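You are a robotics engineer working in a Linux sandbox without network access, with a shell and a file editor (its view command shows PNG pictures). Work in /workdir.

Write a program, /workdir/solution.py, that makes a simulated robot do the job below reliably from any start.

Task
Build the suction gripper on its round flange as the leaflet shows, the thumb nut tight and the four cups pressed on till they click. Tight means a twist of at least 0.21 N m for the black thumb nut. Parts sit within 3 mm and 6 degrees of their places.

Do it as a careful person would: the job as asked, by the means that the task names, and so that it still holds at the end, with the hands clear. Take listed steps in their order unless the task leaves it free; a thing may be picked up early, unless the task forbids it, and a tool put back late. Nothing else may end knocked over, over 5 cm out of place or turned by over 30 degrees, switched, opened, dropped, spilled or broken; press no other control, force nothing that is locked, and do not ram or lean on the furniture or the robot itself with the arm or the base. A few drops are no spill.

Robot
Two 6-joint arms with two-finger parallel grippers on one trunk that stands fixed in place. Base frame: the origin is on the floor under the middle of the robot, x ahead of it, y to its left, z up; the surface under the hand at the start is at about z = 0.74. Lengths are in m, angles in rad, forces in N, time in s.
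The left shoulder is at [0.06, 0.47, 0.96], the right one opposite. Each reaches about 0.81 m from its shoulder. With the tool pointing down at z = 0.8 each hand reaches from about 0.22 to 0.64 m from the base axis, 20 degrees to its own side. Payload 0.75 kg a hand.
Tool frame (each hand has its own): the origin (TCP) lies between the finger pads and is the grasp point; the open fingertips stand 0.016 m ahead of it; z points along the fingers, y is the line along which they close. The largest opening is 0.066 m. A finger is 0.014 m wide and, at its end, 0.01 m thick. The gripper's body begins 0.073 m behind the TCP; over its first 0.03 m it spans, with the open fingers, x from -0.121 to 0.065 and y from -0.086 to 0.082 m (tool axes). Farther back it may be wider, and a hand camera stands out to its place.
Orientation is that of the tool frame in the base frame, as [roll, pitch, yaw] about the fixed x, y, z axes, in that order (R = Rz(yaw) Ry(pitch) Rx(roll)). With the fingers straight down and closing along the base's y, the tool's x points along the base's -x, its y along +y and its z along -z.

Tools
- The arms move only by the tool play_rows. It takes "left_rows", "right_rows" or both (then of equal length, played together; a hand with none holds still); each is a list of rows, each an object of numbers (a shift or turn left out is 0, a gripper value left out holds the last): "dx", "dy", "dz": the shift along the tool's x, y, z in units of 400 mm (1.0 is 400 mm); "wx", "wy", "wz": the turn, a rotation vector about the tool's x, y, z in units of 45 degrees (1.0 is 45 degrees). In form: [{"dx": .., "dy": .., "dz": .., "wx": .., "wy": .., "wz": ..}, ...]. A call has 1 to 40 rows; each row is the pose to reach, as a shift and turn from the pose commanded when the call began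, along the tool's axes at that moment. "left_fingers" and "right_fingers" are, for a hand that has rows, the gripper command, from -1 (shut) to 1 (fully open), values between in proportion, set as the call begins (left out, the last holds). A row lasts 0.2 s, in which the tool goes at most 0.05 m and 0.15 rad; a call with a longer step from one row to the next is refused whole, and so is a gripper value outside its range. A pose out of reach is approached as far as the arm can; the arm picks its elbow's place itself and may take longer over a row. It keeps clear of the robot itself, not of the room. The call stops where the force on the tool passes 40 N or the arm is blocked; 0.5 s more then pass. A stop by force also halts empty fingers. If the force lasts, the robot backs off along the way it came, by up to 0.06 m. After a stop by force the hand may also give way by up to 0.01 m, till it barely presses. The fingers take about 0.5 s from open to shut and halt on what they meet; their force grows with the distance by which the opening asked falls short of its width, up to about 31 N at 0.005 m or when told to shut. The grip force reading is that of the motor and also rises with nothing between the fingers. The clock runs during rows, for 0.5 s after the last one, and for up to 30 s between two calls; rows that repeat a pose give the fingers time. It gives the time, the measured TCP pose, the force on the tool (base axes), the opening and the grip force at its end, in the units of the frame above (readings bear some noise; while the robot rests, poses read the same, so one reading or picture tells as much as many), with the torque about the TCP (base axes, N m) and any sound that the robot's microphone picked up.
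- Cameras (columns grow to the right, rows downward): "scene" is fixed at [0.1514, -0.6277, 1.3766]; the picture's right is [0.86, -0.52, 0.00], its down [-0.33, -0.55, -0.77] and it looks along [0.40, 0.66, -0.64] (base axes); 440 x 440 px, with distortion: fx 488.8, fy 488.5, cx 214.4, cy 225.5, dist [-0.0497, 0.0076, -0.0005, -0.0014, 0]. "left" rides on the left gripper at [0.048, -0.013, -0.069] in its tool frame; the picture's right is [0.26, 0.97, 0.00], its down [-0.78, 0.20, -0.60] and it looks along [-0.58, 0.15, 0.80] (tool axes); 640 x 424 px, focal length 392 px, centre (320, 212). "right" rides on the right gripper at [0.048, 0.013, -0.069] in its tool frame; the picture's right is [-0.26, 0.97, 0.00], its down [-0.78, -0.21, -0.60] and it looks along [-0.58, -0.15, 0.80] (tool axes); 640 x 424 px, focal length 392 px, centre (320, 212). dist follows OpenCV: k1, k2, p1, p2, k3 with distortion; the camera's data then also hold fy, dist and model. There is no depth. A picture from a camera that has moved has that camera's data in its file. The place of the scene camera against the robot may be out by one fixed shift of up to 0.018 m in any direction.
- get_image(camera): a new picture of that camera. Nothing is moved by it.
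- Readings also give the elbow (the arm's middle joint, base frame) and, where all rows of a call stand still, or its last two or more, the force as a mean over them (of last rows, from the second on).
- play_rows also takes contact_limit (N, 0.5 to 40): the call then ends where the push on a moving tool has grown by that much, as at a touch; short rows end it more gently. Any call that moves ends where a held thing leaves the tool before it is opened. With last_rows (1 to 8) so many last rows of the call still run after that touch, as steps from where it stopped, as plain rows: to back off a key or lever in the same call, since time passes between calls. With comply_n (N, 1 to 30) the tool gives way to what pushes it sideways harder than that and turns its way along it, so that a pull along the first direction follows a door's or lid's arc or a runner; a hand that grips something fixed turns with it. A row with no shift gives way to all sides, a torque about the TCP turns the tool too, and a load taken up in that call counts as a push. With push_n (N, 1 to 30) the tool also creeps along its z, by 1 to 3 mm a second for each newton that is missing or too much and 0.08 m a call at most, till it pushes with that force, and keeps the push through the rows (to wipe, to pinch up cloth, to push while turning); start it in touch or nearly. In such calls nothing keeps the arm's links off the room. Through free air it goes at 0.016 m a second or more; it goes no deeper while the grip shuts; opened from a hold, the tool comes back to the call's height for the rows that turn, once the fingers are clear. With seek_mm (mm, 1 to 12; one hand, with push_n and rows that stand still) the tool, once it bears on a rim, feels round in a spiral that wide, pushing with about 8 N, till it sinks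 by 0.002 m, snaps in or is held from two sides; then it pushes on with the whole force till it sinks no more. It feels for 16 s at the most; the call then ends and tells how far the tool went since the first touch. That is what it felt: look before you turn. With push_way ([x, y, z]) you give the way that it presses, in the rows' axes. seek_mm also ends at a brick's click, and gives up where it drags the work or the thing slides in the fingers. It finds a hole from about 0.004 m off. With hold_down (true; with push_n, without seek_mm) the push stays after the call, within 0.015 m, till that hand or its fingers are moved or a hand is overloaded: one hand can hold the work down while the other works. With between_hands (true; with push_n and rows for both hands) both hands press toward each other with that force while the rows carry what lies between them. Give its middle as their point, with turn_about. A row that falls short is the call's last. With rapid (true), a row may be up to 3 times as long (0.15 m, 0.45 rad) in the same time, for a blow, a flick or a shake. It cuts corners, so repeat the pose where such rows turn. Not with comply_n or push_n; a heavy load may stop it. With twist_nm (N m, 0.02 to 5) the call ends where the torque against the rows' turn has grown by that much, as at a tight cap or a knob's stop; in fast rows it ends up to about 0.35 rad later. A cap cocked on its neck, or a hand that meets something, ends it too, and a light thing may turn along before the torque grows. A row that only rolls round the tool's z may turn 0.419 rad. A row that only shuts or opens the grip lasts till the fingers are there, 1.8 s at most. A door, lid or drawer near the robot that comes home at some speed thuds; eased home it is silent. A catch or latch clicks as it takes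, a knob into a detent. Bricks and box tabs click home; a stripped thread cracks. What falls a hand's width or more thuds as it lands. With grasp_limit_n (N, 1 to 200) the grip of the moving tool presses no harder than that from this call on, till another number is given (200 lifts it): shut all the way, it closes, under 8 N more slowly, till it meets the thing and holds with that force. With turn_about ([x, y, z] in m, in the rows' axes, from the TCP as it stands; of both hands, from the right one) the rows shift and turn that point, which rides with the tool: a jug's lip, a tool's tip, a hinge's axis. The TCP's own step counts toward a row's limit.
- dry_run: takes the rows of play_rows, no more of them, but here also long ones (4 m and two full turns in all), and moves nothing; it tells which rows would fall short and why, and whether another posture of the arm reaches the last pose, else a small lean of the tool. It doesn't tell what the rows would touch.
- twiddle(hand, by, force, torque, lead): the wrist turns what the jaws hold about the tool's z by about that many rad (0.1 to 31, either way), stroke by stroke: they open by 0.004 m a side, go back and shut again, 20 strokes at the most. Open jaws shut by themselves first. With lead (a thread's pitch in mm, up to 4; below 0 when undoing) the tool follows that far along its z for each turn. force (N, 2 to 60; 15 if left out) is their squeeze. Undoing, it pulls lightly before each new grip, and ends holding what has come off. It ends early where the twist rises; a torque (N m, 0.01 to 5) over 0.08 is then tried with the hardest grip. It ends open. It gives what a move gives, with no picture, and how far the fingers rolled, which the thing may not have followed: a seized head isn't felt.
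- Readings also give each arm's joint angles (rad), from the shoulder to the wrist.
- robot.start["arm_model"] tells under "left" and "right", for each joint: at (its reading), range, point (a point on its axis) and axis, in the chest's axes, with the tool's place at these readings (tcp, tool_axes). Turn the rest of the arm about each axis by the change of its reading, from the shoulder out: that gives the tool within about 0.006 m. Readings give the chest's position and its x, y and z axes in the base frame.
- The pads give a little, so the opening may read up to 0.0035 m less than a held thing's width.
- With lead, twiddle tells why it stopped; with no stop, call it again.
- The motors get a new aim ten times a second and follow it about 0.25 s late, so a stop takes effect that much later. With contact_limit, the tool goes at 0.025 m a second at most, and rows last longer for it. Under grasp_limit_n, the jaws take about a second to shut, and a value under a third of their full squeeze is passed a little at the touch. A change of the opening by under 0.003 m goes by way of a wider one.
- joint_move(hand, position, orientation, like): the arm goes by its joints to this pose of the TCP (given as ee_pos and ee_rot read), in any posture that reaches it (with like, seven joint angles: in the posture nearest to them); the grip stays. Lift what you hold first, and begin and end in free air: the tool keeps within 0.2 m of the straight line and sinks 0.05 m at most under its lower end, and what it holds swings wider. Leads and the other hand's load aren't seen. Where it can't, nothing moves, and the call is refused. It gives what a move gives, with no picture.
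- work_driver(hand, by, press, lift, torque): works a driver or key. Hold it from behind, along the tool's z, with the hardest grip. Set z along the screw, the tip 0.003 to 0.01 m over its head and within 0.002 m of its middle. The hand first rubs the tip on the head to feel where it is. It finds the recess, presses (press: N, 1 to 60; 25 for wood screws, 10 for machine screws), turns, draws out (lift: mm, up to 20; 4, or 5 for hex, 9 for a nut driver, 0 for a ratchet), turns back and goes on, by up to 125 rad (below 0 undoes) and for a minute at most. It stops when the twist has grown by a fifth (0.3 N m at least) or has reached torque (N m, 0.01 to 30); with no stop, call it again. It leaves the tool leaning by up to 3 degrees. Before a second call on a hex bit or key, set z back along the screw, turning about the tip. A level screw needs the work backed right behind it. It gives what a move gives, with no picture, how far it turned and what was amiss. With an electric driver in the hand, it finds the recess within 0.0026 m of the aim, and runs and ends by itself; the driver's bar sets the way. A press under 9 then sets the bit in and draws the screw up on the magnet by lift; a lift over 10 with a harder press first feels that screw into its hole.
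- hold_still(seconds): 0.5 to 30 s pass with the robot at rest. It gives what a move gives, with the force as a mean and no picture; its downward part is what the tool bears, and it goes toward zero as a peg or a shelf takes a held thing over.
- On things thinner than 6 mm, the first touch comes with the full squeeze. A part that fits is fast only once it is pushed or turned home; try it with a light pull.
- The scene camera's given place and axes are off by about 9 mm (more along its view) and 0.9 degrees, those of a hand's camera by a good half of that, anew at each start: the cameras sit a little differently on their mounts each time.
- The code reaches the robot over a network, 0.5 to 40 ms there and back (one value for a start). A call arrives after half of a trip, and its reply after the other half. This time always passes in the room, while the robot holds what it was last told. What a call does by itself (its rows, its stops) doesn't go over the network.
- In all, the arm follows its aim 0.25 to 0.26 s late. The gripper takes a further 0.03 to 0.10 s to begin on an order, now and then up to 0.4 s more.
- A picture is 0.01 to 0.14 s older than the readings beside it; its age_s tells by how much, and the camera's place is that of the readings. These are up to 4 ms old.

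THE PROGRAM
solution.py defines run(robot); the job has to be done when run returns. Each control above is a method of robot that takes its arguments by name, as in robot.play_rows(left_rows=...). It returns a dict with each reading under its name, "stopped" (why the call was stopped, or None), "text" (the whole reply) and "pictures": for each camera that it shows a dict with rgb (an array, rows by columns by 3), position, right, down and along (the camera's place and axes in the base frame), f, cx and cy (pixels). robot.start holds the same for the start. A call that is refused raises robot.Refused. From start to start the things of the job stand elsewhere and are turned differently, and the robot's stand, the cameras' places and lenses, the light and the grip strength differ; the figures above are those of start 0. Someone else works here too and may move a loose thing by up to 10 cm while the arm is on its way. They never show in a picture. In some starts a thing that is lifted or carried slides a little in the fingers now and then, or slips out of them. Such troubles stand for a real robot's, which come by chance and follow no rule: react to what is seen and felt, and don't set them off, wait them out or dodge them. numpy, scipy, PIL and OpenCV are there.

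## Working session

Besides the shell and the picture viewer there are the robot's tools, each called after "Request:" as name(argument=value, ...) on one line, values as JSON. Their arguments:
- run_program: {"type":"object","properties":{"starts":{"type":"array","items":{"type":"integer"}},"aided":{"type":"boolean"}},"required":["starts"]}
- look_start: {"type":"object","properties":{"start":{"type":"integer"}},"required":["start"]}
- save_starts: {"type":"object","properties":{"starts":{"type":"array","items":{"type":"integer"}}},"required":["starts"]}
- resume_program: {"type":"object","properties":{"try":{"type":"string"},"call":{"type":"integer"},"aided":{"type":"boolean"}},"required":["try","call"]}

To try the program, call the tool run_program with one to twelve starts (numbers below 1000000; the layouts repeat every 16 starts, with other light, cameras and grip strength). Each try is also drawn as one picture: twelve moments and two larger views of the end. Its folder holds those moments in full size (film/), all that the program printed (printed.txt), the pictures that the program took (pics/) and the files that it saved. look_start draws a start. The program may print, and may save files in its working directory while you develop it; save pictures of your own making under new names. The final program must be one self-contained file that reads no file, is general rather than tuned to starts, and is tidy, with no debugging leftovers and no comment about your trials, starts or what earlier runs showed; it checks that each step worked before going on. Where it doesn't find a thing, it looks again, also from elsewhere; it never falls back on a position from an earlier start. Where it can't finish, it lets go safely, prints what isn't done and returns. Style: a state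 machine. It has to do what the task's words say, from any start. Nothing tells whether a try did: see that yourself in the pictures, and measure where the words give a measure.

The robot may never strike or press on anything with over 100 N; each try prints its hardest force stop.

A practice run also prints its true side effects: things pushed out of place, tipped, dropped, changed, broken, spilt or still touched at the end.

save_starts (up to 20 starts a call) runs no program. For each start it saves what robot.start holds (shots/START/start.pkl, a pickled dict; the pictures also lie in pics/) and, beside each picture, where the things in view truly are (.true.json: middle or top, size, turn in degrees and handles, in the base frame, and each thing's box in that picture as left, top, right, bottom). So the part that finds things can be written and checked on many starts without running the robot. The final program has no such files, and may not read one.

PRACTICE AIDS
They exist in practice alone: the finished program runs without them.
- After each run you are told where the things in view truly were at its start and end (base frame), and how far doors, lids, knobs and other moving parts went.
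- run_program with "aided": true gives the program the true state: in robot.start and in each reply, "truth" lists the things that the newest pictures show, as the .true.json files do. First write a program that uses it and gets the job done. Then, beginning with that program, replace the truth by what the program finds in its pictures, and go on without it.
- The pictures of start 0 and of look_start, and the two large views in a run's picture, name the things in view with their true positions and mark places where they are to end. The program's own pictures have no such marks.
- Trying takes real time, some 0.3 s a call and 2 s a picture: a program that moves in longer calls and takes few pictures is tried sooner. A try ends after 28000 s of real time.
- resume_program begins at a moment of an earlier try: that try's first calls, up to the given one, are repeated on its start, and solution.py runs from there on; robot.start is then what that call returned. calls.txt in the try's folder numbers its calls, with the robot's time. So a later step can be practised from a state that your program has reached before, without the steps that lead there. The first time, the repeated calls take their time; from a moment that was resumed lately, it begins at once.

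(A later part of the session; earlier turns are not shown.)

Request:
run_program(starts=[30])

```text
start 30: the program ran to its end; ended at 221 s after 142 calls; force stops 0; side effects: none; picture: runs/012_start30/film.png
truly, at the start (base frame, m): gripper flange middle [0.402, 0.155, 0.777], turned -12.0 degrees; dowel pin middle [0.496, 0.157, 0.755], turned -103.0 degrees; dowel pin middle [0.519, 0.106, 0.755], turned -121.0 degrees; red gasket middle [0.285, 0.134, 0.742], turned -55.0 degrees; blue cup frame middle [0.442, 0.313, 0.758], turned -15.0 degrees; thick washer middle [0.292, 0.025, 0.742], turned -159.0 degrees; black thumb nut middle [0.293, -0.143, 0.747], turned -124.0 degrees; orange suction cup middle [0.305, 0.23, 0.754], turned 77.0 degrees; orange suction cup middle [0.355, -0.06, 0.753], turned 34.0 degrees; orange suction cup middle [0.498, -0.261, 0.754], turned 136.0 degrees; orange suction cup middle [0.527, 0.066, 0.754], turned 6.0 degrees; wooden rest block middle [0.325, 0.3, 0.747], turned -90.0 degrees; wooden parts board middle [0.431, -0.08, 0.749], turned -93.0 degrees; gripper leaflet middle [0.692, 0.143, 0.873], turned -99.0 degrees
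truly, at the end (base frame, m): gripper flange middle [0.403, 0.155, 0.777], turned -12.0 degrees; dowel pin middle [0.376, 0.16, 0.783], turned -117.0 degrees; dowel pin middle [0.429, 0.149, 0.783], turned -115.0 degrees; red gasket middle [0.285, 0.134, 0.742], turned -55.0 degrees; blue cup frame middle [0.442, 0.313, 0.758], turned -15.0 degrees; thick washer middle [0.292, 0.025, 0.742], turned -159.0 degrees; black thumb nut middle [0.293, -0.143, 0.747], turned -124.0 degrees; orange suction cup middle [0.305, 0.23, 0.754], turned 77.0 degrees; orange suction cup middle [0.355, -0.06, 0.753], turned 34.0 degrees; orange suction cup middle [0.498, -0.261, 0.754], turned 136.0 degrees; orange suction cup middle [0.529, 0.064, 0.754], turned 6.0 degrees; wooden rest block middle [0.325, 0.3, 0.747], turned -90.0 degrees; gripper leaflet middle [0.692, 0.143, 0.873], turned -99.0 degrees; wooden parts board middle [0.431, -0.08, 0.749], turned -93.0 degrees; new element middle [0.395, -0.49, 0.767], turned -90.0 degrees; clogged element middle [0.435, -0.64, 0.799], turned -90.0 degrees
```

```bash
cd /workdir; ls; ls runs; cat runs/012_start30/log.txt | head -150
```

```text
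dev
pics
runs
shots
show.py
solution.py
src
start0
002_start0
003_start2
004_start0
004_start2
004_start4
005_start0
005_start2
005_start4
006_start1
006_start10
006_start11
006_start14
006_start3
006_start5
006_start6
006_start7
007_start1
008_start16
008_start19
008_start21
008_start22
008_start23
008_start26
008_start27
008_start28
008_start29
008_start30
008_start31
009_start30
010_start30
011_start30
011_start33
012_start30
checkpoint survey 32
[-0.6  1.1 43.6]
   settle [-0.9  0.8 -0.4] [5. 1. 1.]
   settle [-0.4  0.2 -1.9] [-2. -1.  2.]
   settle [-1.3  0.4 -1.8] [1. 2. 1.]
   settle [-1.1  0.4 -1.6] [1. 2. 1.]
   settle [-1.   0.5 -1.5] [1. 2. 1.]
   settle [ 0.4  0.5 -2.5] [-3. -3.  2.]
   settle [-0.6  0.3 -2.4] [4. 7. 2.]
   settle [-0.2  1.  -3.5] [ 5. -0.  4.]
   settle [-2.4 -0.1 -4.6] [5. 9. 4.]
   settle [ 1.   0.6 -1.8] [ 3. -2. -3.]
   settle [-2.6 -0.4 -5.2] [ 2.  7. -3.]
   settle [-0.1 -0.4 -1.4] [ 0.  6. -0.]
shut [-0.8 -0.2 -1. ] F [-4.2  3.2  0.9] M [-0.07 -0.11  0.01] w 6.7 g 21.5 None
[-0.5  1.5 25.1]
checkpoint over1 50
   settle [ 0.5 -0.3 -1.5] [-1.  0.  4.]
   settle [0.7 0.2 1.3] [-2. -2. -6.]
   settle [-0.5  0.5  1.1] [2. 1. 4.]
   settle [-0.5  0.2  1.1] [0. 3. 2.]
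   settle [-0.4  0.3  1.1] [0. 2. 2.]
then [1.3 0.1 2.4] [-0.   0.1 -3.5]
   settle [0.2 0.3 0.3] [-1. -3. -3.]
then [-0.   0.6  1.2] [ 1.   0.8 -2.8]
   settle [-0.7 -0.8  1.6] [-1.  1.  4.]
   settle [ 1.6 -0.5  1.7] [-4. -5.  1.]
   settle [-3.2 -0.6 -0.8] [5. 5. 1.]
   settle [-0.3  0.2  0.1] [ 1. -1.  4.]
then [1.3 0.2 0.7] [ 0.9  0.2 -2.8]
   settle [-0.4  0.7  0. ] [-1.  1. -2.]
   settle [-0.5 -0.3 -0.1] [-2.  4.  5.]
   settle [ 1.1  0.6 -0.4] [-3. -3.  4.]
   settle [-0.6 -0.5 -0.4] [-2.  6.  4.]
   settle [ 0.8  0.1 -0.5] [-5. -1.  4.]
   settle [ 0.5  0.2 -0.7] [-3. -1.  4.]
then [0.1 1.  0.4] [-0.2 -0.5 -3.6]
   settle [-1.3 -1.7 -0.7] [ 1.  1. -0.]
   settle [ 0.4 -0.9 -1.3] [-2. -8. -1.]
   settle [ 0.2 -0.8 -1.5] [-2. -8. -5.]
   settle [-0.1 -0.7 -1.6] [-0. -9. -7.]
   settle [-0.9 -1.  -1.9] [ 4. -0. -4.]
   settle [-0.5  0.3 -0.9] [2. 1. 2.]
then [ 1.8 -0.5  1.6] [ 2.2 -1.3  0.5]
   settle [ 1.2 -0.9  0.1] [ 2. -4.  3.]
   settle [-0.4  0.6 -0.1] [ 9. -1. -9.]
   settle [-0.2  0.2 -0.2] [ 7. -1. -9.]
then [-0.9 -0.1 -1.7] [-0.4 -0.2 -3. ]
[[ -1.2 -42.4 -15.4  -3.1  -0.8  -2.6]
 [  0.  -12.   -3.    0.    0.    0. ]
 [  4.6  -3.    0.1   2.1   6.5   4.8]]
   settle [-0.3 -0.5  1. ] [-0. -0.  0.]
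   settle [-0.5 -0.   0.9] [ 1. -0. -2.]
near [-0.1 -0.2  0.6] F [ 0.5 -0.1  1.6] M [ 0.11  0.05 -0.01] w 7.0 g 21.0 None
seek [  1.    0.3 -14.1] F [-0.4 -0.2  1.4] M [0.06 0.08 0.04] w 7.0 g 20.5 stopped in row 5 (left hand): it sank and bears again, or is held from two sides; the commanded pose is now the measured one : [0.0006, 0.0005, -0.0133]
ch
[ 5.5 -1.6 56.8]
   settle [ 6.2 -1.6 11.6] [-15. -12.   0.]
   settle [ 5.4 -0.4 11.7] [ -8. -13.   4.]
   settle [4.2 0.1 5.7] [-13.  -7.   5.]
   settle [ 1.2  0.7 -0. ] [-5. -1.  0.]
   settle [-0.2 -1.2  1.1] [-5.  9.  2.]
   settle [2.4 0.2 5.5] [-8. -3.  1.]
   settle [1.3 1.1 9.1] [ -7. -11.  -3.]
   settle [2.9 0.3 9.3] [-10. -12.  -1.]
   settle [3.6 0.2 9.2] [-10. -12.  -1.]
   settle [3.8 0.5 9. ] [-10. -12.  -1.]
   settle [3.1 1.9 8.6] [-10. -12.  -1.]
   settle [3.  2.1 8.6] [-10. -12.  -1.]
shut [2.  0.5 6. ] F [-2.6  1.6 -1.2] M [-0.04 -0.09  0.  ] w 6.8 g 21.5 None
[-0.3  1.8 24.8]
checkpoint over-1 129
   settle [-1.9  1.2 -1.8] [8. 5. 1.]
   settle [ 2.5 -2.   3.5] [-10.  -4.  -2.]
   settle [ 0.4  0.1 -3. ] [-0.  2. -3.]
   settle [0.2 1.1 2.8] [ 1. -3.  4.]
   settle [ 0.8  0.5 -1.3] [-3. -1. -4.]
   settle [ 0.9 -0.1 -1.1] [-4.  2.  1.]
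near [-0.8  1.3 -0.6] F [ 3.2 -2.5 -0.7] M [0.04 0.11 0.02] w 6.8 g 21.0 None
seek [  2.6   1.4 -14.4] F [-2.5  1.7  4.4] M [-0.03  0.    0.01] w 6.8 g 20.9 stopped in row 5 (left hand): it sank and bears again, or is held from two sides; the commanded pose is now the measured one : [-0.0005, 0.0004, -0.0054]
c
checkpoint pins 142
```

```bash
cd /workdir; cat src/a_math.py src/b_shapes.py
```

```text
"""Builds the suction gripper: pins, gasket, frame, washer, thumb nut, four cups.

Lengths are in mm and angles in rad; poses are 4x4 matrices in the base frame.
The hand cameras find the parts by fitting their edges. The same fits calibrate
the arms, whose readings are off by several degrees. A state machine (Job) then
mounts one part after the other and checks each by sight and by feel.
"""
import math
from dataclasses import dataclass, field

import cv2
import numpy as np

# ---------------------------------------------------------------- poses

UP = np.array([0.0, 0.0, 1.0])
DOWN = np.diag([-1.0, 1.0, -1.0])   # fingers straight down, camera towards -x
deg = math.radians
norm = np.linalg.norm


def rot_x(a):
    c, s = math.cos(a), math.sin(a)
    return np.array([[1, 0, 0], [0, c, -s], [0, s, c]])


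def rot_y(a):
    c, s = math.cos(a), math.sin(a)
    return np.array([[c, 0, s], [0, 1, 0], [-s, 0, c]])


def rot_z(a):
    c, s = math.cos(a), math.sin(a)
    return np.array([[c, -s, 0], [s, c, 0], [0, 0, 1]])


def rot(vector):
    return cv2.Rodrigues(np.asarray(vector, float))[0]


def rotvec(R):
    v = np.array([R[2, 1] - R[1, 2], R[0, 2] - R[2, 0], R[1, 0] - R[0, 1]]) / 2
    angle = math.atan2(norm(v), (np.trace(R) - 1) / 2)
    if angle > 3:
        return cv2.Rodrigues(np.ascontiguousarray(R))[0].ravel()
    return v / np.sinc(angle / math.pi)


def pose(R=None, p=(0, 0, 0)):
    T = np.eye(4)
    if R is not None:
        T[:3, :3] = R
    T[:3, 3] = p
    return T


def inv(T):
    return pose(T[:3, :3].T, -T[:3, :3].T @ T[:3, 3])


def apply(T, points):
    return np.asarray(points) @ T[:3, :3].T + T[:3, 3]


def shifted(T, by):
    return pose(T[:3, :3], T[:3, 3] + by)


def nudged(T, twist):
    """T shifted by twist[:3] and turned by twist[3:] about its origin, in the outer axes."""
    return pose(rot(twist[3:]) @ T[:3, :3], T[:3, 3] + twist[:3])


def gap(A, B):
    """The twist that nudges A to B."""
    return np.r_[B[:3, 3] - A[:3, 3], rotvec(B[:3, :3] @ A[:3, :3].T)]


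def carry(a, b):
    """The matrix that turns a small twist about the point a into the same one about b."""
    A = np.eye(6)
    A[:3, 3:] = -np.cross(np.eye(3), b - a)
    return A


def unit(v):
    return v / (norm(v, axis=-1, keepdims=True) + 1e-12)


def wrap(a, period=2 * math.pi):
    return (a + period / 2) % period - period / 2


def heading(v):
    return math.atan2(v[1], v[0])


def lean_of(T):
    """The angle between the z of T and the vertical."""
    return math.acos(np.clip(T[2, 2], -1, 1))


def turn_onto(a, b):
    """The least rotation that takes the unit vector a to b."""
    axis = np.cross(a, b)
    if norm(axis) < 1e-9:
        return np.eye(3) if a @ b > 0 else rot(unit(np.cross(a, [0.6, 0.8, 0.0])) * math.pi)
    return rot(unit(axis) * math.atan2(norm(axis), a @ b))


# ---------------------------------------------------------------- kinematics

SHOULDER = {"left": np.array([60.0, 470.0, 960.0]), "right": np.array([60.0, -470.0, 960.0])}
UPPER_ARM = np.array([59.6, 0.0, 300.0])
FOREARM = 300.0
WRIST_TO_TCP = 199.8
JOINT_LOW = np.array([-3.05, -1.81, 0.035, -3.05, -1.83, -3.05])
JOINT_HIGH = np.array([3.05, 1.22, 3.10, 3.05, 2.19, 3.05])


def forward(side, q):
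    """The TCP pose for the six joint angles."""
    R = rot_z(q[0]) @ rot_y(q[1])
    p = SHOULDER[side] + R @ UPPER_ARM
    R = R @ rot_y(q[2])
    p = p + R[:, 2] * FOREARM
    R = R @ rot_z(q[3]) @ rot_y(q[4]) @ rot_z(q[5])
    return pose(R, p + R[:, 2] * WRIST_TO_TCP)


def inverse(side, T):
    """Joint angles with the elbow up and the wrist bent down; a far pose gives a straight arm."""
    w = T[:3, 3] - WRIST_TO_TCP * T[:3, 2] - SHOULDER[side]
    upper, crank = norm(UPPER_ARM), math.atan2(UPPER_ARM[0], UPPER_ARM[2])
    bend = math.acos(np.clip((w @ w - upper ** 2 - FOREARM ** 2) / (2 * upper * FOREARM), -1, 1))
    waist = heading(w)
    shoulder = (math.atan2(math.hypot(w[0], w[1]), w[2]) - crank
                - math.atan2(FOREARM * math.sin(bend), upper + FOREARM * math.cos(bend)))
    M = (rot_z(waist) @ rot_y(shoulder + bend + crank)).T @ T[:3, :3]
    return np.array([waist, shoulder, bend + crank, math.atan2(M[1, 2], M[0, 2]),
                     math.acos(np.clip(M[2, 2], -1, 1)), math.atan2(M[2, 1], -M[2, 0])])


def read_pose(reply, side):
    roll, pitch, yaw = reply[side + "_ee_rot"]
    return pose(rot_z(yaw) @ rot_y(pitch) @ rot_x(roll), np.array(reply[side + "_ee_pos"]) * 1000)


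# ---------------------------------------------------------------- shapes


def ring(x, y, z, r, spacing=2.0):
    """Points and tangents of a level circle."""
    n = max(14, int(2 * math.pi * r / spacing))
    a = (np.arange(n) + 0.5) * 2 * math.pi / n
    return np.c_[x + r * np.cos(a), y + r * np.sin(a), z + 0 * a, -np.sin(a), np.cos(a), 0 * a]


def line(a, b, spacing=2.5):
    """Points and tangents of a straight edge."""
    a, b = np.array(a, float), np.array(b, float)
    n = max(2, int(norm(b - a) / spacing))
    u = (np.arange(n)[:, None] + 0.5) / n
    return np.c_[a + (b - a) * u, np.tile(unit(b - a), (n, 1))]


def outline(x0, x1, y0, y1, z, spacing=2.5):
    c = [(x0, y0, z), (x1, y0, z), (x1, y1, z), (x0, y1, z)]
    return np.vstack([line(c[i - 1], c[i], spacing) for i in range(4)])


def uprights(x0, x1, y0, y1, z0, z1):
    return np.vstack([line((x, y, z0), (x, y, z1)) for x in (x0, x1) for y in (y0, y1)])


class Shape:
    """A solid of boxes (x0, x1, y0, y1, z0, z1) and cones (x, y, r0, r1, z0, z1), and its edges."""

    def __init__(self, edges, boxes=(), cones=(), period=0.0):
        self.edges = np.vstack(edges)
        self.boxes = np.array(boxes, float).reshape(-1, 6)
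        self.cones = np.array(cones, float).reshape(-1, 6)
        self.period = period    # the turn after which it looks the same; 0 if it is round
        skins = [np.vstack([outline(*b[:4], z, 5)[:, :3] for z in b[4:]]) for b in self.boxes]
        skins += [np.vstack([ring(x, y, z0, r0)[:, :3], ring(x, y, z1, r1)[:, :3]])
                  for x, y, r0, r1, z0, z1 in self.cones]
        self.flanks = np.array([(x, y, r0 + (r1 - r0) * (z - z0) / (z1 - z0), z, (r1 - r0) / (z1 - z0))
                                for x, y, r0, r1, z0, z1 in self.cones if z1 - z0 > 4.5
                                for z in np.arange(z0 + 0.8, z1 - 0.5, 1.5)]).reshape(-1, 5).T
        self.skins = skins
        self.skin = np.vstack(skins)
        self.height = self.skin[:, 2].max()
        self.radius = norm(self.skin[:, :2], axis=1).max()
        self.middle = np.array([0, 0, self.height / 2])
        self.size = math.hypot(self.radius, self.height / 2)

    def contours(self, eye):
        """The fixed edges and the silhouette lines of the cones, as seen from the eye."""
        x, y, r, z, slope = self.flanks
        ex, ey = eye[0] - x, eye[1] - y
        cosine = (r + slope * (eye[2] - z)) / (np.hypot(ex, ey) + 1e-9)
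        angles = np.arctan2(ey, ex) + np.array([[-1], [1]]) * np.arccos(np.minimum(np.maximum(cosine, -1), 1))
        c, s = np.cos(angles), np.sin(angles)
        flanks = np.stack([x + r * c, y + r * s, z + 0 * c, slope * c, slope * s, 1 + 0 * c], -1)
        return np.concatenate([self.edges, *flanks[:, np.abs(cosine) < 1]])

    def hides(self, points, eye, skin=0.06):
        """Which points this solid hides from the eye."""
        p = points.T
        d = eye[:, None] - p + 1e-9
        hidden = np.zeros(len(points), bool)
        if len(self.boxes):
            t0, t1 = (self.boxes[:, ::2, None] + skin - p) / d, (self.boxes[:, 1::2, None] - skin - p) / d
            near, far = np.minimum(t0, t1).max(1), np.maximum(t0, t1).min(1)
            hidden |= (np.maximum(near, 0) < np.minimum(far, 1)).any(0)
        if len(self.cones):
            x, y, r0, r1, z0, z1 = self.cones.T[:, :, None]
            t0, t1 = (z0 + skin - p[2]) / d[2], (z1 - skin - p[2]) / d[2]
            near, far = np.maximum(np.minimum(t0, t1), 0), np.minimum(np.maximum(t0, t1), 1)
            slope = (r1 - r0) / (z1 - z0)
            x, y, r, dr = p[0] - x, p[1] - y, r0 - skin + slope * (p[2] - z0), slope * d[2]
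            a, b, c = d[0] ** 2 + d[1] ** 2 - dr ** 2, x * d[0] + y * d[1] - r * dr, x * x + y * y - r * r
            t = np.array([near, far, np.minimum(np.maximum(-b / (a + 1e-9), near), far)])
            hidden |= ((near < far) & (((a * t + 2 * b) * t + c).min(0) < 0)).any(0)
        return hidden

    def distance(self, points):
        """Roughly how far the points are from the solid."""
        best = np.full(len(points), np.inf)
        for b in self.boxes:
            best = np.minimum(best, norm(np.maximum(np.maximum(b[::2] - points, points - b[1::2]), 0), axis=1))
        for x, y, r0, r1, z0, z1 in self.cones:
            z = np.clip(points[:, 2], z0, z1)
            out = np.hypot(points[:, 0] - x, points[:, 1] - y) - r0 - (r1 - r0) * (z - z0) / (z1 - z0)
            best = np.minimum(best, np.hypot(np.maximum(out, 0), points[:, 2] - z))
        return best


HOLE_X = 27.0       # the pins stand this far to either side of the stud
BLOCK_TOP = 42.0
STUD_TOP = 74.0
BARBS = [(x, y) for x in (-55.0, 55.0) for y in (-34.0, 34.0)]
BARB_TOP = 36.0
BOARD_PEGS = [(x, 30.0) for x in (-75.0, -25.0, 25.0, 75.0)]

SHAPES = {
    "flange": Shape(
        [ring(0, 0, 9.6, 51.7, 3.5), outline(-38, 38, -19.9, 19.9, BLOCK_TOP), uprights(-38, 38, -19.9, 19.9, 12, 40)]
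        + [ring(x, 0, BLOCK_TOP, 4.2, 1.3) for x in (-HOLE_X, HOLE_X)]
        + [ring(x, y, 11.2, 4.85) for x in (-20, 20) for y in (-36, 36)],
        boxes=[(-38, 38, -19.9, 19.9, 9.6, BLOCK_TOP)],
        cones=[(0, 0, 51.7, 51.7, 0, 9.6), (0, 0, 3.7, 3.7, BLOCK_TOP, STUD_TOP)], period=math.pi),
    "pin": Shape([ring(0, 0, 29.3, 3.9, 1.2), ring(0, 0, 0.5, 3.9)], cones=[(0, 0, 3.9, 3.9, 0.5, 29.3)]),
    "gasket": Shape(
        [outline(-37.8, 37.8, -16.8, 16.8, 3.9)] + [ring(x, 0, 3.9, 4.75, 1.5) for x in (-HOLE_X, 0, HOLE_X)],
        boxes=[(-37.8, 37.8, -16.8, 16.8, 0, 3.9)], period=math.pi),
    "frame": Shape(
        [line((-45, y, 11.3), (45, y, 11.3)) for y in (-15.9, 15.9)]
        + [line((s * 64.8, -45.7, 11.3), (s * 64.8, 45.7, 11.3)) for s in (-1, 1)]
        + [line((s * 45, t * 16, 11.3), (s * 45, t * 45.7, 11.3)) for s in (-1, 1) for t in (-1, 1)]
        + [line((s * 45, t * 45.7, 11.3), (s * 64.8, t * 45.7, 11.3)) for s in (-1, 1) for t in (-1, 1)]
        + [ring(x, 0, 11.3, 4.5, 1.3) for x in (-HOLE_X, 0, HOLE_X)]
        + [ring(x, y, 35.3, 3.4) for x, y in BARBS],
        boxes=[(-45, 45, -15.9, 15.9, 0, 11.3), (-64.8, -45, -45.7, 45.7, 0, 11.3), (45, 64.8, -45.7, 45.7, 0, 11.3)],
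        cones=[c for x, y in BARBS for c in ((x, y, 6.05, 6.05, 17, 24.9), (x, y, 3.4, 3.4, 24.9, 35.3),
                                             (x, y, 7.5, 7.5, 12.6, 17))], period=math.pi),
    "washer": Shape([ring(0, 0, 4, 12, 1.5), ring(0, 0, 4, 4.1, 1.2)], cones=[(0, 0, 12, 12, 0, 4)]),
    "nut": Shape([ring(0, 0, 15, 15.7), ring(0, 0, 0, 15.7), ring(0, 0, 15, 4, 1.2), ring(0, 0, 0, 4, 1.2)],
                 cones=[(0, 0, 15.7, 15.7, 0, 15)]),
    "cup": Shape([ring(0, 0, 27.4, 16.6), ring(0, 0, 15.5, 14.2), ring(0, 0, 0, 8.35)],
                 cones=[(0, 0, 8.35, 8.35, 0, 12.5), (0, 0, 8.35, 14.2, 12.5, 15.5),
                        (0, 0, 14.2, 7.7, 15.5, 19.3), (0, 0, 7.7, 16.6, 19.3, 27.4)]),
    "board": Shape(
        [outline(-100, 100, -60, 60, 8, 4), outline(-90, -0.2, -45, -21, 17.8, 4), outline(46, 57.7, -52, -15, 17.8, 4)]
        + [ring(x, -33, 17.8, 4.5) for x in (-70, -25)],
        boxes=[(-100, 100, -60, 60, 0, 8), (-90, -0.2, -45, -21, 8, 17.8), (46, 57.7, -52, -15, 8, 17.8)],
        cones=[(x, y, 3.5, 3.5, 8, 17.8) for x, y in BOARD_PEGS], period=2 * math.pi),
    "rest": Shape([outline(-21.9, 21.9, -19.8, 19.8, 13.8), uprights(-21.9, 21.9, -19.8, 19.8, 0, 13.8)],
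                  boxes=[(-21.9, 21.9, -19.8, 19.8, 0, 13.8)], period=math.pi),
}


@dataclass
class Kind:
    """How things of one kind show in a picture, and how they may lie."""
    count: int
    colour: str
    level: float        # the height of the coloured patch
    area: float         # and its size
    tips: tuple = ()    # the angles (degrees) by which one may lie tipped, besides upright
    clear: float = 0.7          # the support beyond which no other pose need be tried
    off_colour: float = 0.3     # what an edge counts that lacks the colour


KINDS = {
    "board": Kind(1, "wood", 8, 24000),
    "flange": Kind(1, "metal", 14, 9500),
    "frame": Kind(1, "blue", 9, 7200, (12, 25, 90, 180), 0.55),
    "gasket": Kind(1, "red", 5, 2500, (15, 30, 45, 65)),
    "cup": Kind(4, "orange", 19, 1050, (70, 180, 35, 110, 145)),
    "rest": Kind(1, "wood", 9, 2200, (), 0.6),
    "nut": Kind(1, "black", 9, 1000, (20, 45, 90), 0.5),
    "washer": Kind(1, "metal", 3, 450, (20, 45, 70)),
    "pin": Kind(2, "metal", 29.5, 55, (90, 65), 0.5, 0.8),
}


@dataclass(eq=False)
class Thing:
    kind: str
    pose: np.ndarray
    tipped: bool = False
    mounted: bool = False

    @property
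    def shape(self):
        return SHAPES[self.kind]

    @property
    def middle(self):
        return apply(self.pose, self.shape.middle)

    def distance(self, points):
        return self.shape.distance(apply(inv(self.pose), points))



# One finger in the tool frame, with y counted from its pad: its corners and its sharpest edges.
TIP = np.array([3.3, 0.0, 16.2])    # the middle between the fingertips
FINGER = np.array([(-1.6, 0, 16.2), (8.3, 0, 16.2), (8.3, 2, 16.2), (-1.6, 2, 16.2), (14.3, 15.3, -14),
                   (-28.4, 7.4, -58), (8.3, 7.4, -58), (23, 34.7, -58), (-28.4, 34.7, -58)])
FINGER_EDGES = np.vstack([line((-2.3, 0.15, 14.2), (-18.29, 4.6, -30), 1.5), line((0, 0, 16.24), (7, 0, 16.24), 0.6),
                          line((8.87, 3.33, 13), (14.25, 15.25, -14), 1.2)])


def both_fingers(points, opening):
    """Points of one finger (with or without tangents), placed on either finger."""
    placed = points.copy()
    placed[:, 1] += opening / 2
    return placed, placed * np.array([1, -1, 1, 1, -1, 1])[:points.shape[1]]
```

```bash
cd /workdir; cat src/c_view.py
```

```text
# ---------------------------------------------------------------- pictures and edge fitting


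TABLE = 740.0
CELL = 2.0      # the chart is a picture of the table from above, with columns along x and rows along y
CHART_FROM, CHART_SIZE = np.array([120.0, -620.0]), (370, 620)


@dataclass
class Match:
    """Model points, the picture edges found for them, and those edges' normals."""
    points: np.ndarray
    found: np.ndarray
    normals: np.ndarray
    tried: int


class View:
    """One picture of a hand camera, with the joint readings at which it was taken."""

    def __init__(self, picture, side, joints, opening):
        self.side, self.joints, self.opening = side, joints, opening
        self.rgb = np.ascontiguousarray(picture["rgb"])
        self.f = picture["f"]
        self.centre = np.array([picture["cx"], picture["cy"]]) - 0.5
        self.size = np.array(self.rgb.shape[1::-1])
        self.camera = np.eye(4)
        self.tool = np.eye(4)
        self.blind = np.zeros(self.rgb.shape[:2], bool)
        self.slip = np.zeros(6)     # what the camera's pose differs by from the arm's model
        self.white = np.ones(3)     # what the camera reads for a grey as light as the mat
        self.smooth = cv2.GaussianBlur(np.sqrt(self.rgb.astype(np.float32) + 8) * 22, (0, 0), 0.7)
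        self._flow, self._colours = {}, {}

    def cover_fingers(self):
        cover = np.zeros(self.blind.shape, np.uint8)
        for corners in both_fingers(FINGER, self.opening):
            hull = cv2.convexHull(np.rint(self.project(apply(self.tool, corners))).astype(np.int32))
            cv2.fillConvexPoly(cover, hull, 1)
        self.blind = cv2.dilate(cover, np.ones((7, 7), np.uint8)) > 0

    def mat_white(self):
        """The white balance that the green mat gives, if enough of it is in view."""
        r, g, b = np.moveaxis(self.rgb[::6, ::6].astype(float), 2, 0)
        mat = (g > 1.1 * r) & (g > 1.02 * b) & (g > 50)
        return np.median(np.c_[r[mat], g[mat], b[mat]], 0) / (0.81, 1, 0.85) if mat.mean() > 0.08 else None

    def coloured(self, name):
        if not self._colours:
            r, g, b = np.moveaxis(cv2.GaussianBlur(self.rgb, (0, 0), 1.0) / self.white.astype(np.float32), 2, 0)
            grey = (np.abs(r - g) < 0.1 * g + 0.02) & (np.abs(b - g) < 0.13 * g + 0.02)
            self._colours = {
                "mat": (g > 1.11 * r) & (g > 1.05 * b),
                "orange": (r > 1.24 * g) & (b < (0.4 + 0.12 * g) * g) & (r > 0.4),
                "red": (r > 1.75 * g) & (b > 0.6 * g) & (r > 0.35),
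                "blue": (b > 1.3 * g) & (b > 1.7 * r) & (b > 0.25),
                "wood": (r > 1.1 * g) & (r < 1.7 * g) & (b > 0.47 * g) & (b < 0.85 * g),
                "black": grey & (g < 0.72),
                "metal": grey & (g > 0.5)}
        return self._colours[name] & ~self.blind

    def tint(self, colour):
        """2 on or next to that colour, 0 behind the fingers, 1 elsewhere."""
        if ("tint", colour) not in self._colours:
            grown = cv2.dilate(self.coloured(colour).astype(np.uint8), np.ones((7, 7), np.uint8))
            self._colours["tint", colour] = (grown + 1) * ~self.blind
        return self._colours["tint", colour]

    @property
    def eye(self):
        return self.camera[:3, 3]

    def pixels(self, local):
        return self.centre + self.f * local[..., :2] / np.maximum(local[..., 2:], 1.0)

    def project(self, points):
        return self.pixels(apply(inv(self.camera), points))

    def rays(self, uv):
        uv = np.asarray(uv, float)
        return np.concatenate([(uv - self.centre) / self.f, np.ones_like(uv[..., :1])], -1) @ self.camera[:3, :3].T

    def on_level(self, uv, z):
        """Where the rays through the pixels meet the level z."""
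        d = self.rays(uv)
        return self.eye + d * (z - self.eye[2]) / np.minimum(d[..., 2:], -1e-3)

    def at(self, image, uv):
        ij = np.minimum(np.maximum(uv + 0.5, 0), self.size - 1).astype(int)
        return image[ij[..., 1], ij[..., 0]]

    def shows(self, uv, margin=3):
        """Which pixels are in the picture and not behind a finger."""
        return ((uv > margin) & (uv < self.size - 1 - margin)).all(-1) & ~self.at(self.blind, uv)

    def flow(self, blur):
        """Edge directions as complex numbers of twice the angle; their size is 1 on clear edges."""
        if blur not in self._flow:
            gx = cv2.Sobel(self.smooth, cv2.CV_32F, 1, 0) / 8
            gy = cv2.Sobel(self.smooth, cv2.CV_32F, 0, 1) / 8
            xx, xy, yy = (cv2.GaussianBlur(a.sum(2), (0, 0), blur) for a in (gx * gx, gx * gy, gy * gy))
            self._flow[blur] = ((xx - yy + 2j * xy) / (xx + yy + 16 / blur) * ~self.blind).astype(np.complex64)
        return self._flow[blur]

    def trace(self, edges, T):
        """Pixels and picture normals of edge points that are given in the frame T."""
        local = inv(self.camera) @ T
        uv = self.pixels(apply(local, edges[:, :3]))
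        along = unit(self.pixels(apply(local, edges[:, :3] + 0.1 * edges[:, 3:])) - uv)
        return uv, along[:, ::-1] * (-1, 1)

    def facing(self, thing, others=()):
        """The edge points of the thing that neither it nor the others hide."""
        eye = apply(inv(thing.pose), self.eye)
        edges = thing.shape.contours(eye)
        edges = edges[~thing.shape.hides(edges[:, :3], eye)]
        for other in self.in_front(thing, others):
            into = inv(other.pose)
            edges = edges[~other.shape.hides(apply(into @ thing.pose, edges[:, :3]), apply(into, self.eye))]
        return edges[apply(inv(self.camera) @ thing.pose, edges[:, :3])[:, 2] > 30]

    def in_front(self, thing, others):
        """Those of the others that may hide some of the thing."""
        things = [thing] + [other for other in others if other is not thing]
        rays = np.array([t.middle for t in things]) - self.eye
        spread = np.array([t.shape.size for t in things]) / norm(rays, axis=1)
        overlap = norm(unit(rays) - unit(rays[0]), axis=1) < 1.1 * (spread + spread[0])
        return [other for other, near in zip(things[1:], overlap[1:]) if near]

    def match(self, edges, T, reach):
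        """Looks across each edge, up to reach pixels, for the nearest clear step in colour."""
        uv, normals = self.trace(edges, T)
        seen = self.shows(uv)
        edges, uv, normals = edges[seen], uv[seen], normals[seen]
        if not len(uv):
            return Match(edges[:, :3], uv, normals, 0)
        steps = np.arange(-reach - 1, reach + 1.01, 0.5)
        grid = (uv[:, None] + normals[:, None] * steps[:, None]).astype(np.float32)
        along = (normals[:, None, ::-1] * (-1, 1)).astype(np.float32)
        profile = sum(cv2.remap(self.smooth, grid + k * along, None, cv2.INTER_LINEAR,
                                borderMode=cv2.BORDER_REPLICATE) for k in (-1, 0, 1)) / 3
        slope, steps = norm(profile[:, 2:] - profile[:, :-2], axis=2), steps[1:-1]
        peak = slope[:, 1:-1] * ((slope[:, 1:-1] >= slope[:, 2:]) & (slope[:, 1:-1] >= slope[:, :-2]))
        best = (np.minimum(peak, 25 + 0.1 * peak) * np.exp(-1.4 * (steps[1:-1] / reach) ** 2)).argmax(1)
        k = np.arange(len(best))
        a, b, c = slope[k, best], slope[k, best + 1], slope[k, best + 2]
        offset = steps[best + 1] + 0.5 * np.clip(0.5 * (a - c) / (a - 2 * b + c - 1e-9), -0.5, 0.5)
        found = uv + normals * offset[:, None]
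        good = (peak[k, best] > 4.5) & self.shows(found)
        return Match(edges[good, :3], found[good], normals[good], len(uv))

    def misfit(self, match, T):
        """The pixel errors of a match, and their derivatives by a nudge of T."""
        arms = match.points @ T[:3, :3].T
        local = apply(inv(self.camera), arms + T[:3, 3])
        errors = ((self.pixels(local) - match.found) * match.normals).sum(1)
        depth = local[:, 2:]
        slope = self.f / depth * np.c_[match.normals, -(match.normals * local[:, :2]).sum(1, keepdims=True) / depth]
        slope = slope @ self.camera[:3, :3].T
        return errors, np.c_[slope, np.cross(arms, slope)]

    def equations(self, match, T, scale):
        """Robust normal equations of a match for a nudge of T."""
        errors, J = self.misfit(match, T)
        weights = 1 / (1 + (errors / scale) ** 2) / (1 + scale ** 2)
        return J.T @ (J * weights[:, None]), J.T @ (weights * errors)

    def best_shift(self, edges, T, reach):
        """The score and the pixel shift at which the edges best line up with the picture."""
        uv, normals = self.trace(edges, T)
        near = (np.abs(uv - self.centre) < self.size / 2 + reach / 2).all(1)
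        if near.sum() < 8:
            return 0.0, np.zeros(2)
        every = 1 + near.sum() // 250
        uv, normals = uv[near][::every], normals[near][::every]
        stride = 1 if reach <= 12 else 2
        steps = np.arange(-reach, reach + 1, stride)
        pad = 2 * reach + 2
        flow = np.pad(self.flow(float(stride)), pad)
        ij = np.rint(uv).astype(int) + pad
        turn = ((normals[:, 0] - 1j * normals[:, 1]) ** 2).astype(np.complex64)
        scores = np.einsum("k,kij->ij", turn, flow[ij[:, 1, None, None] + steps[:, None],
                                                   ij[:, 0, None, None] + steps]).real
        scores *= 1 - 0.08 * (steps[:, None] ** 2 + steps ** 2) / reach ** 2
        i, j = np.unravel_index(scores.argmax(), scores.shape)
        return float(scores[i, j]) * every, np.array([steps[j], steps[i]], float)

    def support(self, thing, others, offsets, blur):
        """For each offset of the thing: how many of its edge points the picture bears out, and how many it shows."""
        edges = self.facing(thing, others)
        if not len(edges):
            return np.zeros((2, len(offsets)))
        edges = edges[::1 + len(edges) * len(offsets) // 12000]
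        normals = self.trace(edges, thing.pose)[1]
        points = apply(inv(self.camera) @ thing.pose, edges[:, :3]).T.astype(np.float32)
        x, y, z = points[:, None] + (offsets @ self.camera[:3, :3]).T.astype(np.float32)[:, :, None]
        z = np.maximum(z, 1) / np.float32(self.f)
        u, v = x / z + np.float32(self.centre[0]), y / z + np.float32(self.centre[1])
        flow = cv2.remap(self.flow(blur).view(np.float32).reshape(*self.blind.shape, 2), u, v, cv2.INTER_NEAREST)
        tint = cv2.remap(self.tint(KINDS[thing.kind].colour), u, v, cv2.INTER_NEAREST)
        weights = np.array([0, KINDS[thing.kind].off_colour, 1], np.float32)[tint]
        turn = (normals[:, 0] + 1j * normals[:, 1]) ** 2
        return ((flow[..., 0] * weights) @ turn.real + (flow[..., 1] * weights) @ turn.imag), (tint > 0).sum(1)

    def sees(self, thing):
        local = apply(inv(self.camera) @ thing.pose, thing.shape.skin[::5])
        return bool((self.shows(self.pixels(local)) & (local[:, 2] > 30) & (local[:, 2] < 520)).any())

    def silhouettes(self, things, margin):
        cover = np.zeros(self.blind.shape, np.uint8)
        for thing in filter(self.sees, things):
            for skin in thing.shape.skins:
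                uv = np.clip(self.project(apply(thing.pose, skin)), -3000, 3000)
                cv2.fillConvexPoly(cover, cv2.convexHull(np.rint(uv).astype(np.int32)), 1)
        return cv2.dilate(cover, np.ones((2 * margin + 1,) * 2, np.uint8)) > 0

    def from_above(self, image, z):
        """The image laid out on the chart of the table, as if all in it were at the level z."""
        to_camera = inv(self.camera)[:3] @ np.array([[CELL, 0, CHART_FROM[0]], [0, CELL, CHART_FROM[1]],
                                                     [0, 0, z], [0, 0, 1]])
        lens = np.array([[self.f, 0, self.centre[0]], [0, self.f, self.centre[1]], [0, 0, 1]])
        a, b, c = to_camera[2].astype(np.float32)
        depth = a * np.arange(CHART_SIZE[0], dtype=np.float32) + b * np.arange(CHART_SIZE[1], dtype=np.float32)[:, None] + c
        laid = cv2.warpPerspective(image.astype(np.float32), lens @ to_camera, CHART_SIZE,
                                   flags=cv2.INTER_LINEAR | cv2.WARP_INVERSE_MAP)
        return laid * (np.maximum(np.minimum(2.6 - depth / 200, 1), 0) * (depth > 30))[..., None]

    def blobs(self, kind):
        """Middle pixels of the patches in full view that have the colour and size of that kind of thing."""
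        looks = KINDS[kind]
        count, labels, stats, middles = cv2.connectedComponentsWithStats(self.coloured(looks.colour).astype(np.uint8))
        for k in np.flatnonzero(stats[1:, 4] > 20) + 1:
            a, b, c = self.on_level(middles[k] + [(0, 0), (1, 0), (0, 1)], TABLE + looks.level)
            if 0.6 < stats[k, 4] * norm(np.cross(b - a, c - a)) / looks.area < 1.7 and norm(a - self.eye) < 450:
                patch = (labels == k).astype(np.uint8)
                rim = np.argwhere(cv2.dilate(patch, np.ones((9, 9), np.uint8)) > patch)[:, ::-1]
                if self.shows(rim, 0).all() and self.at(self.coloured("mat"), rim).mean() > 0.25:
                    yield middles[k]
```

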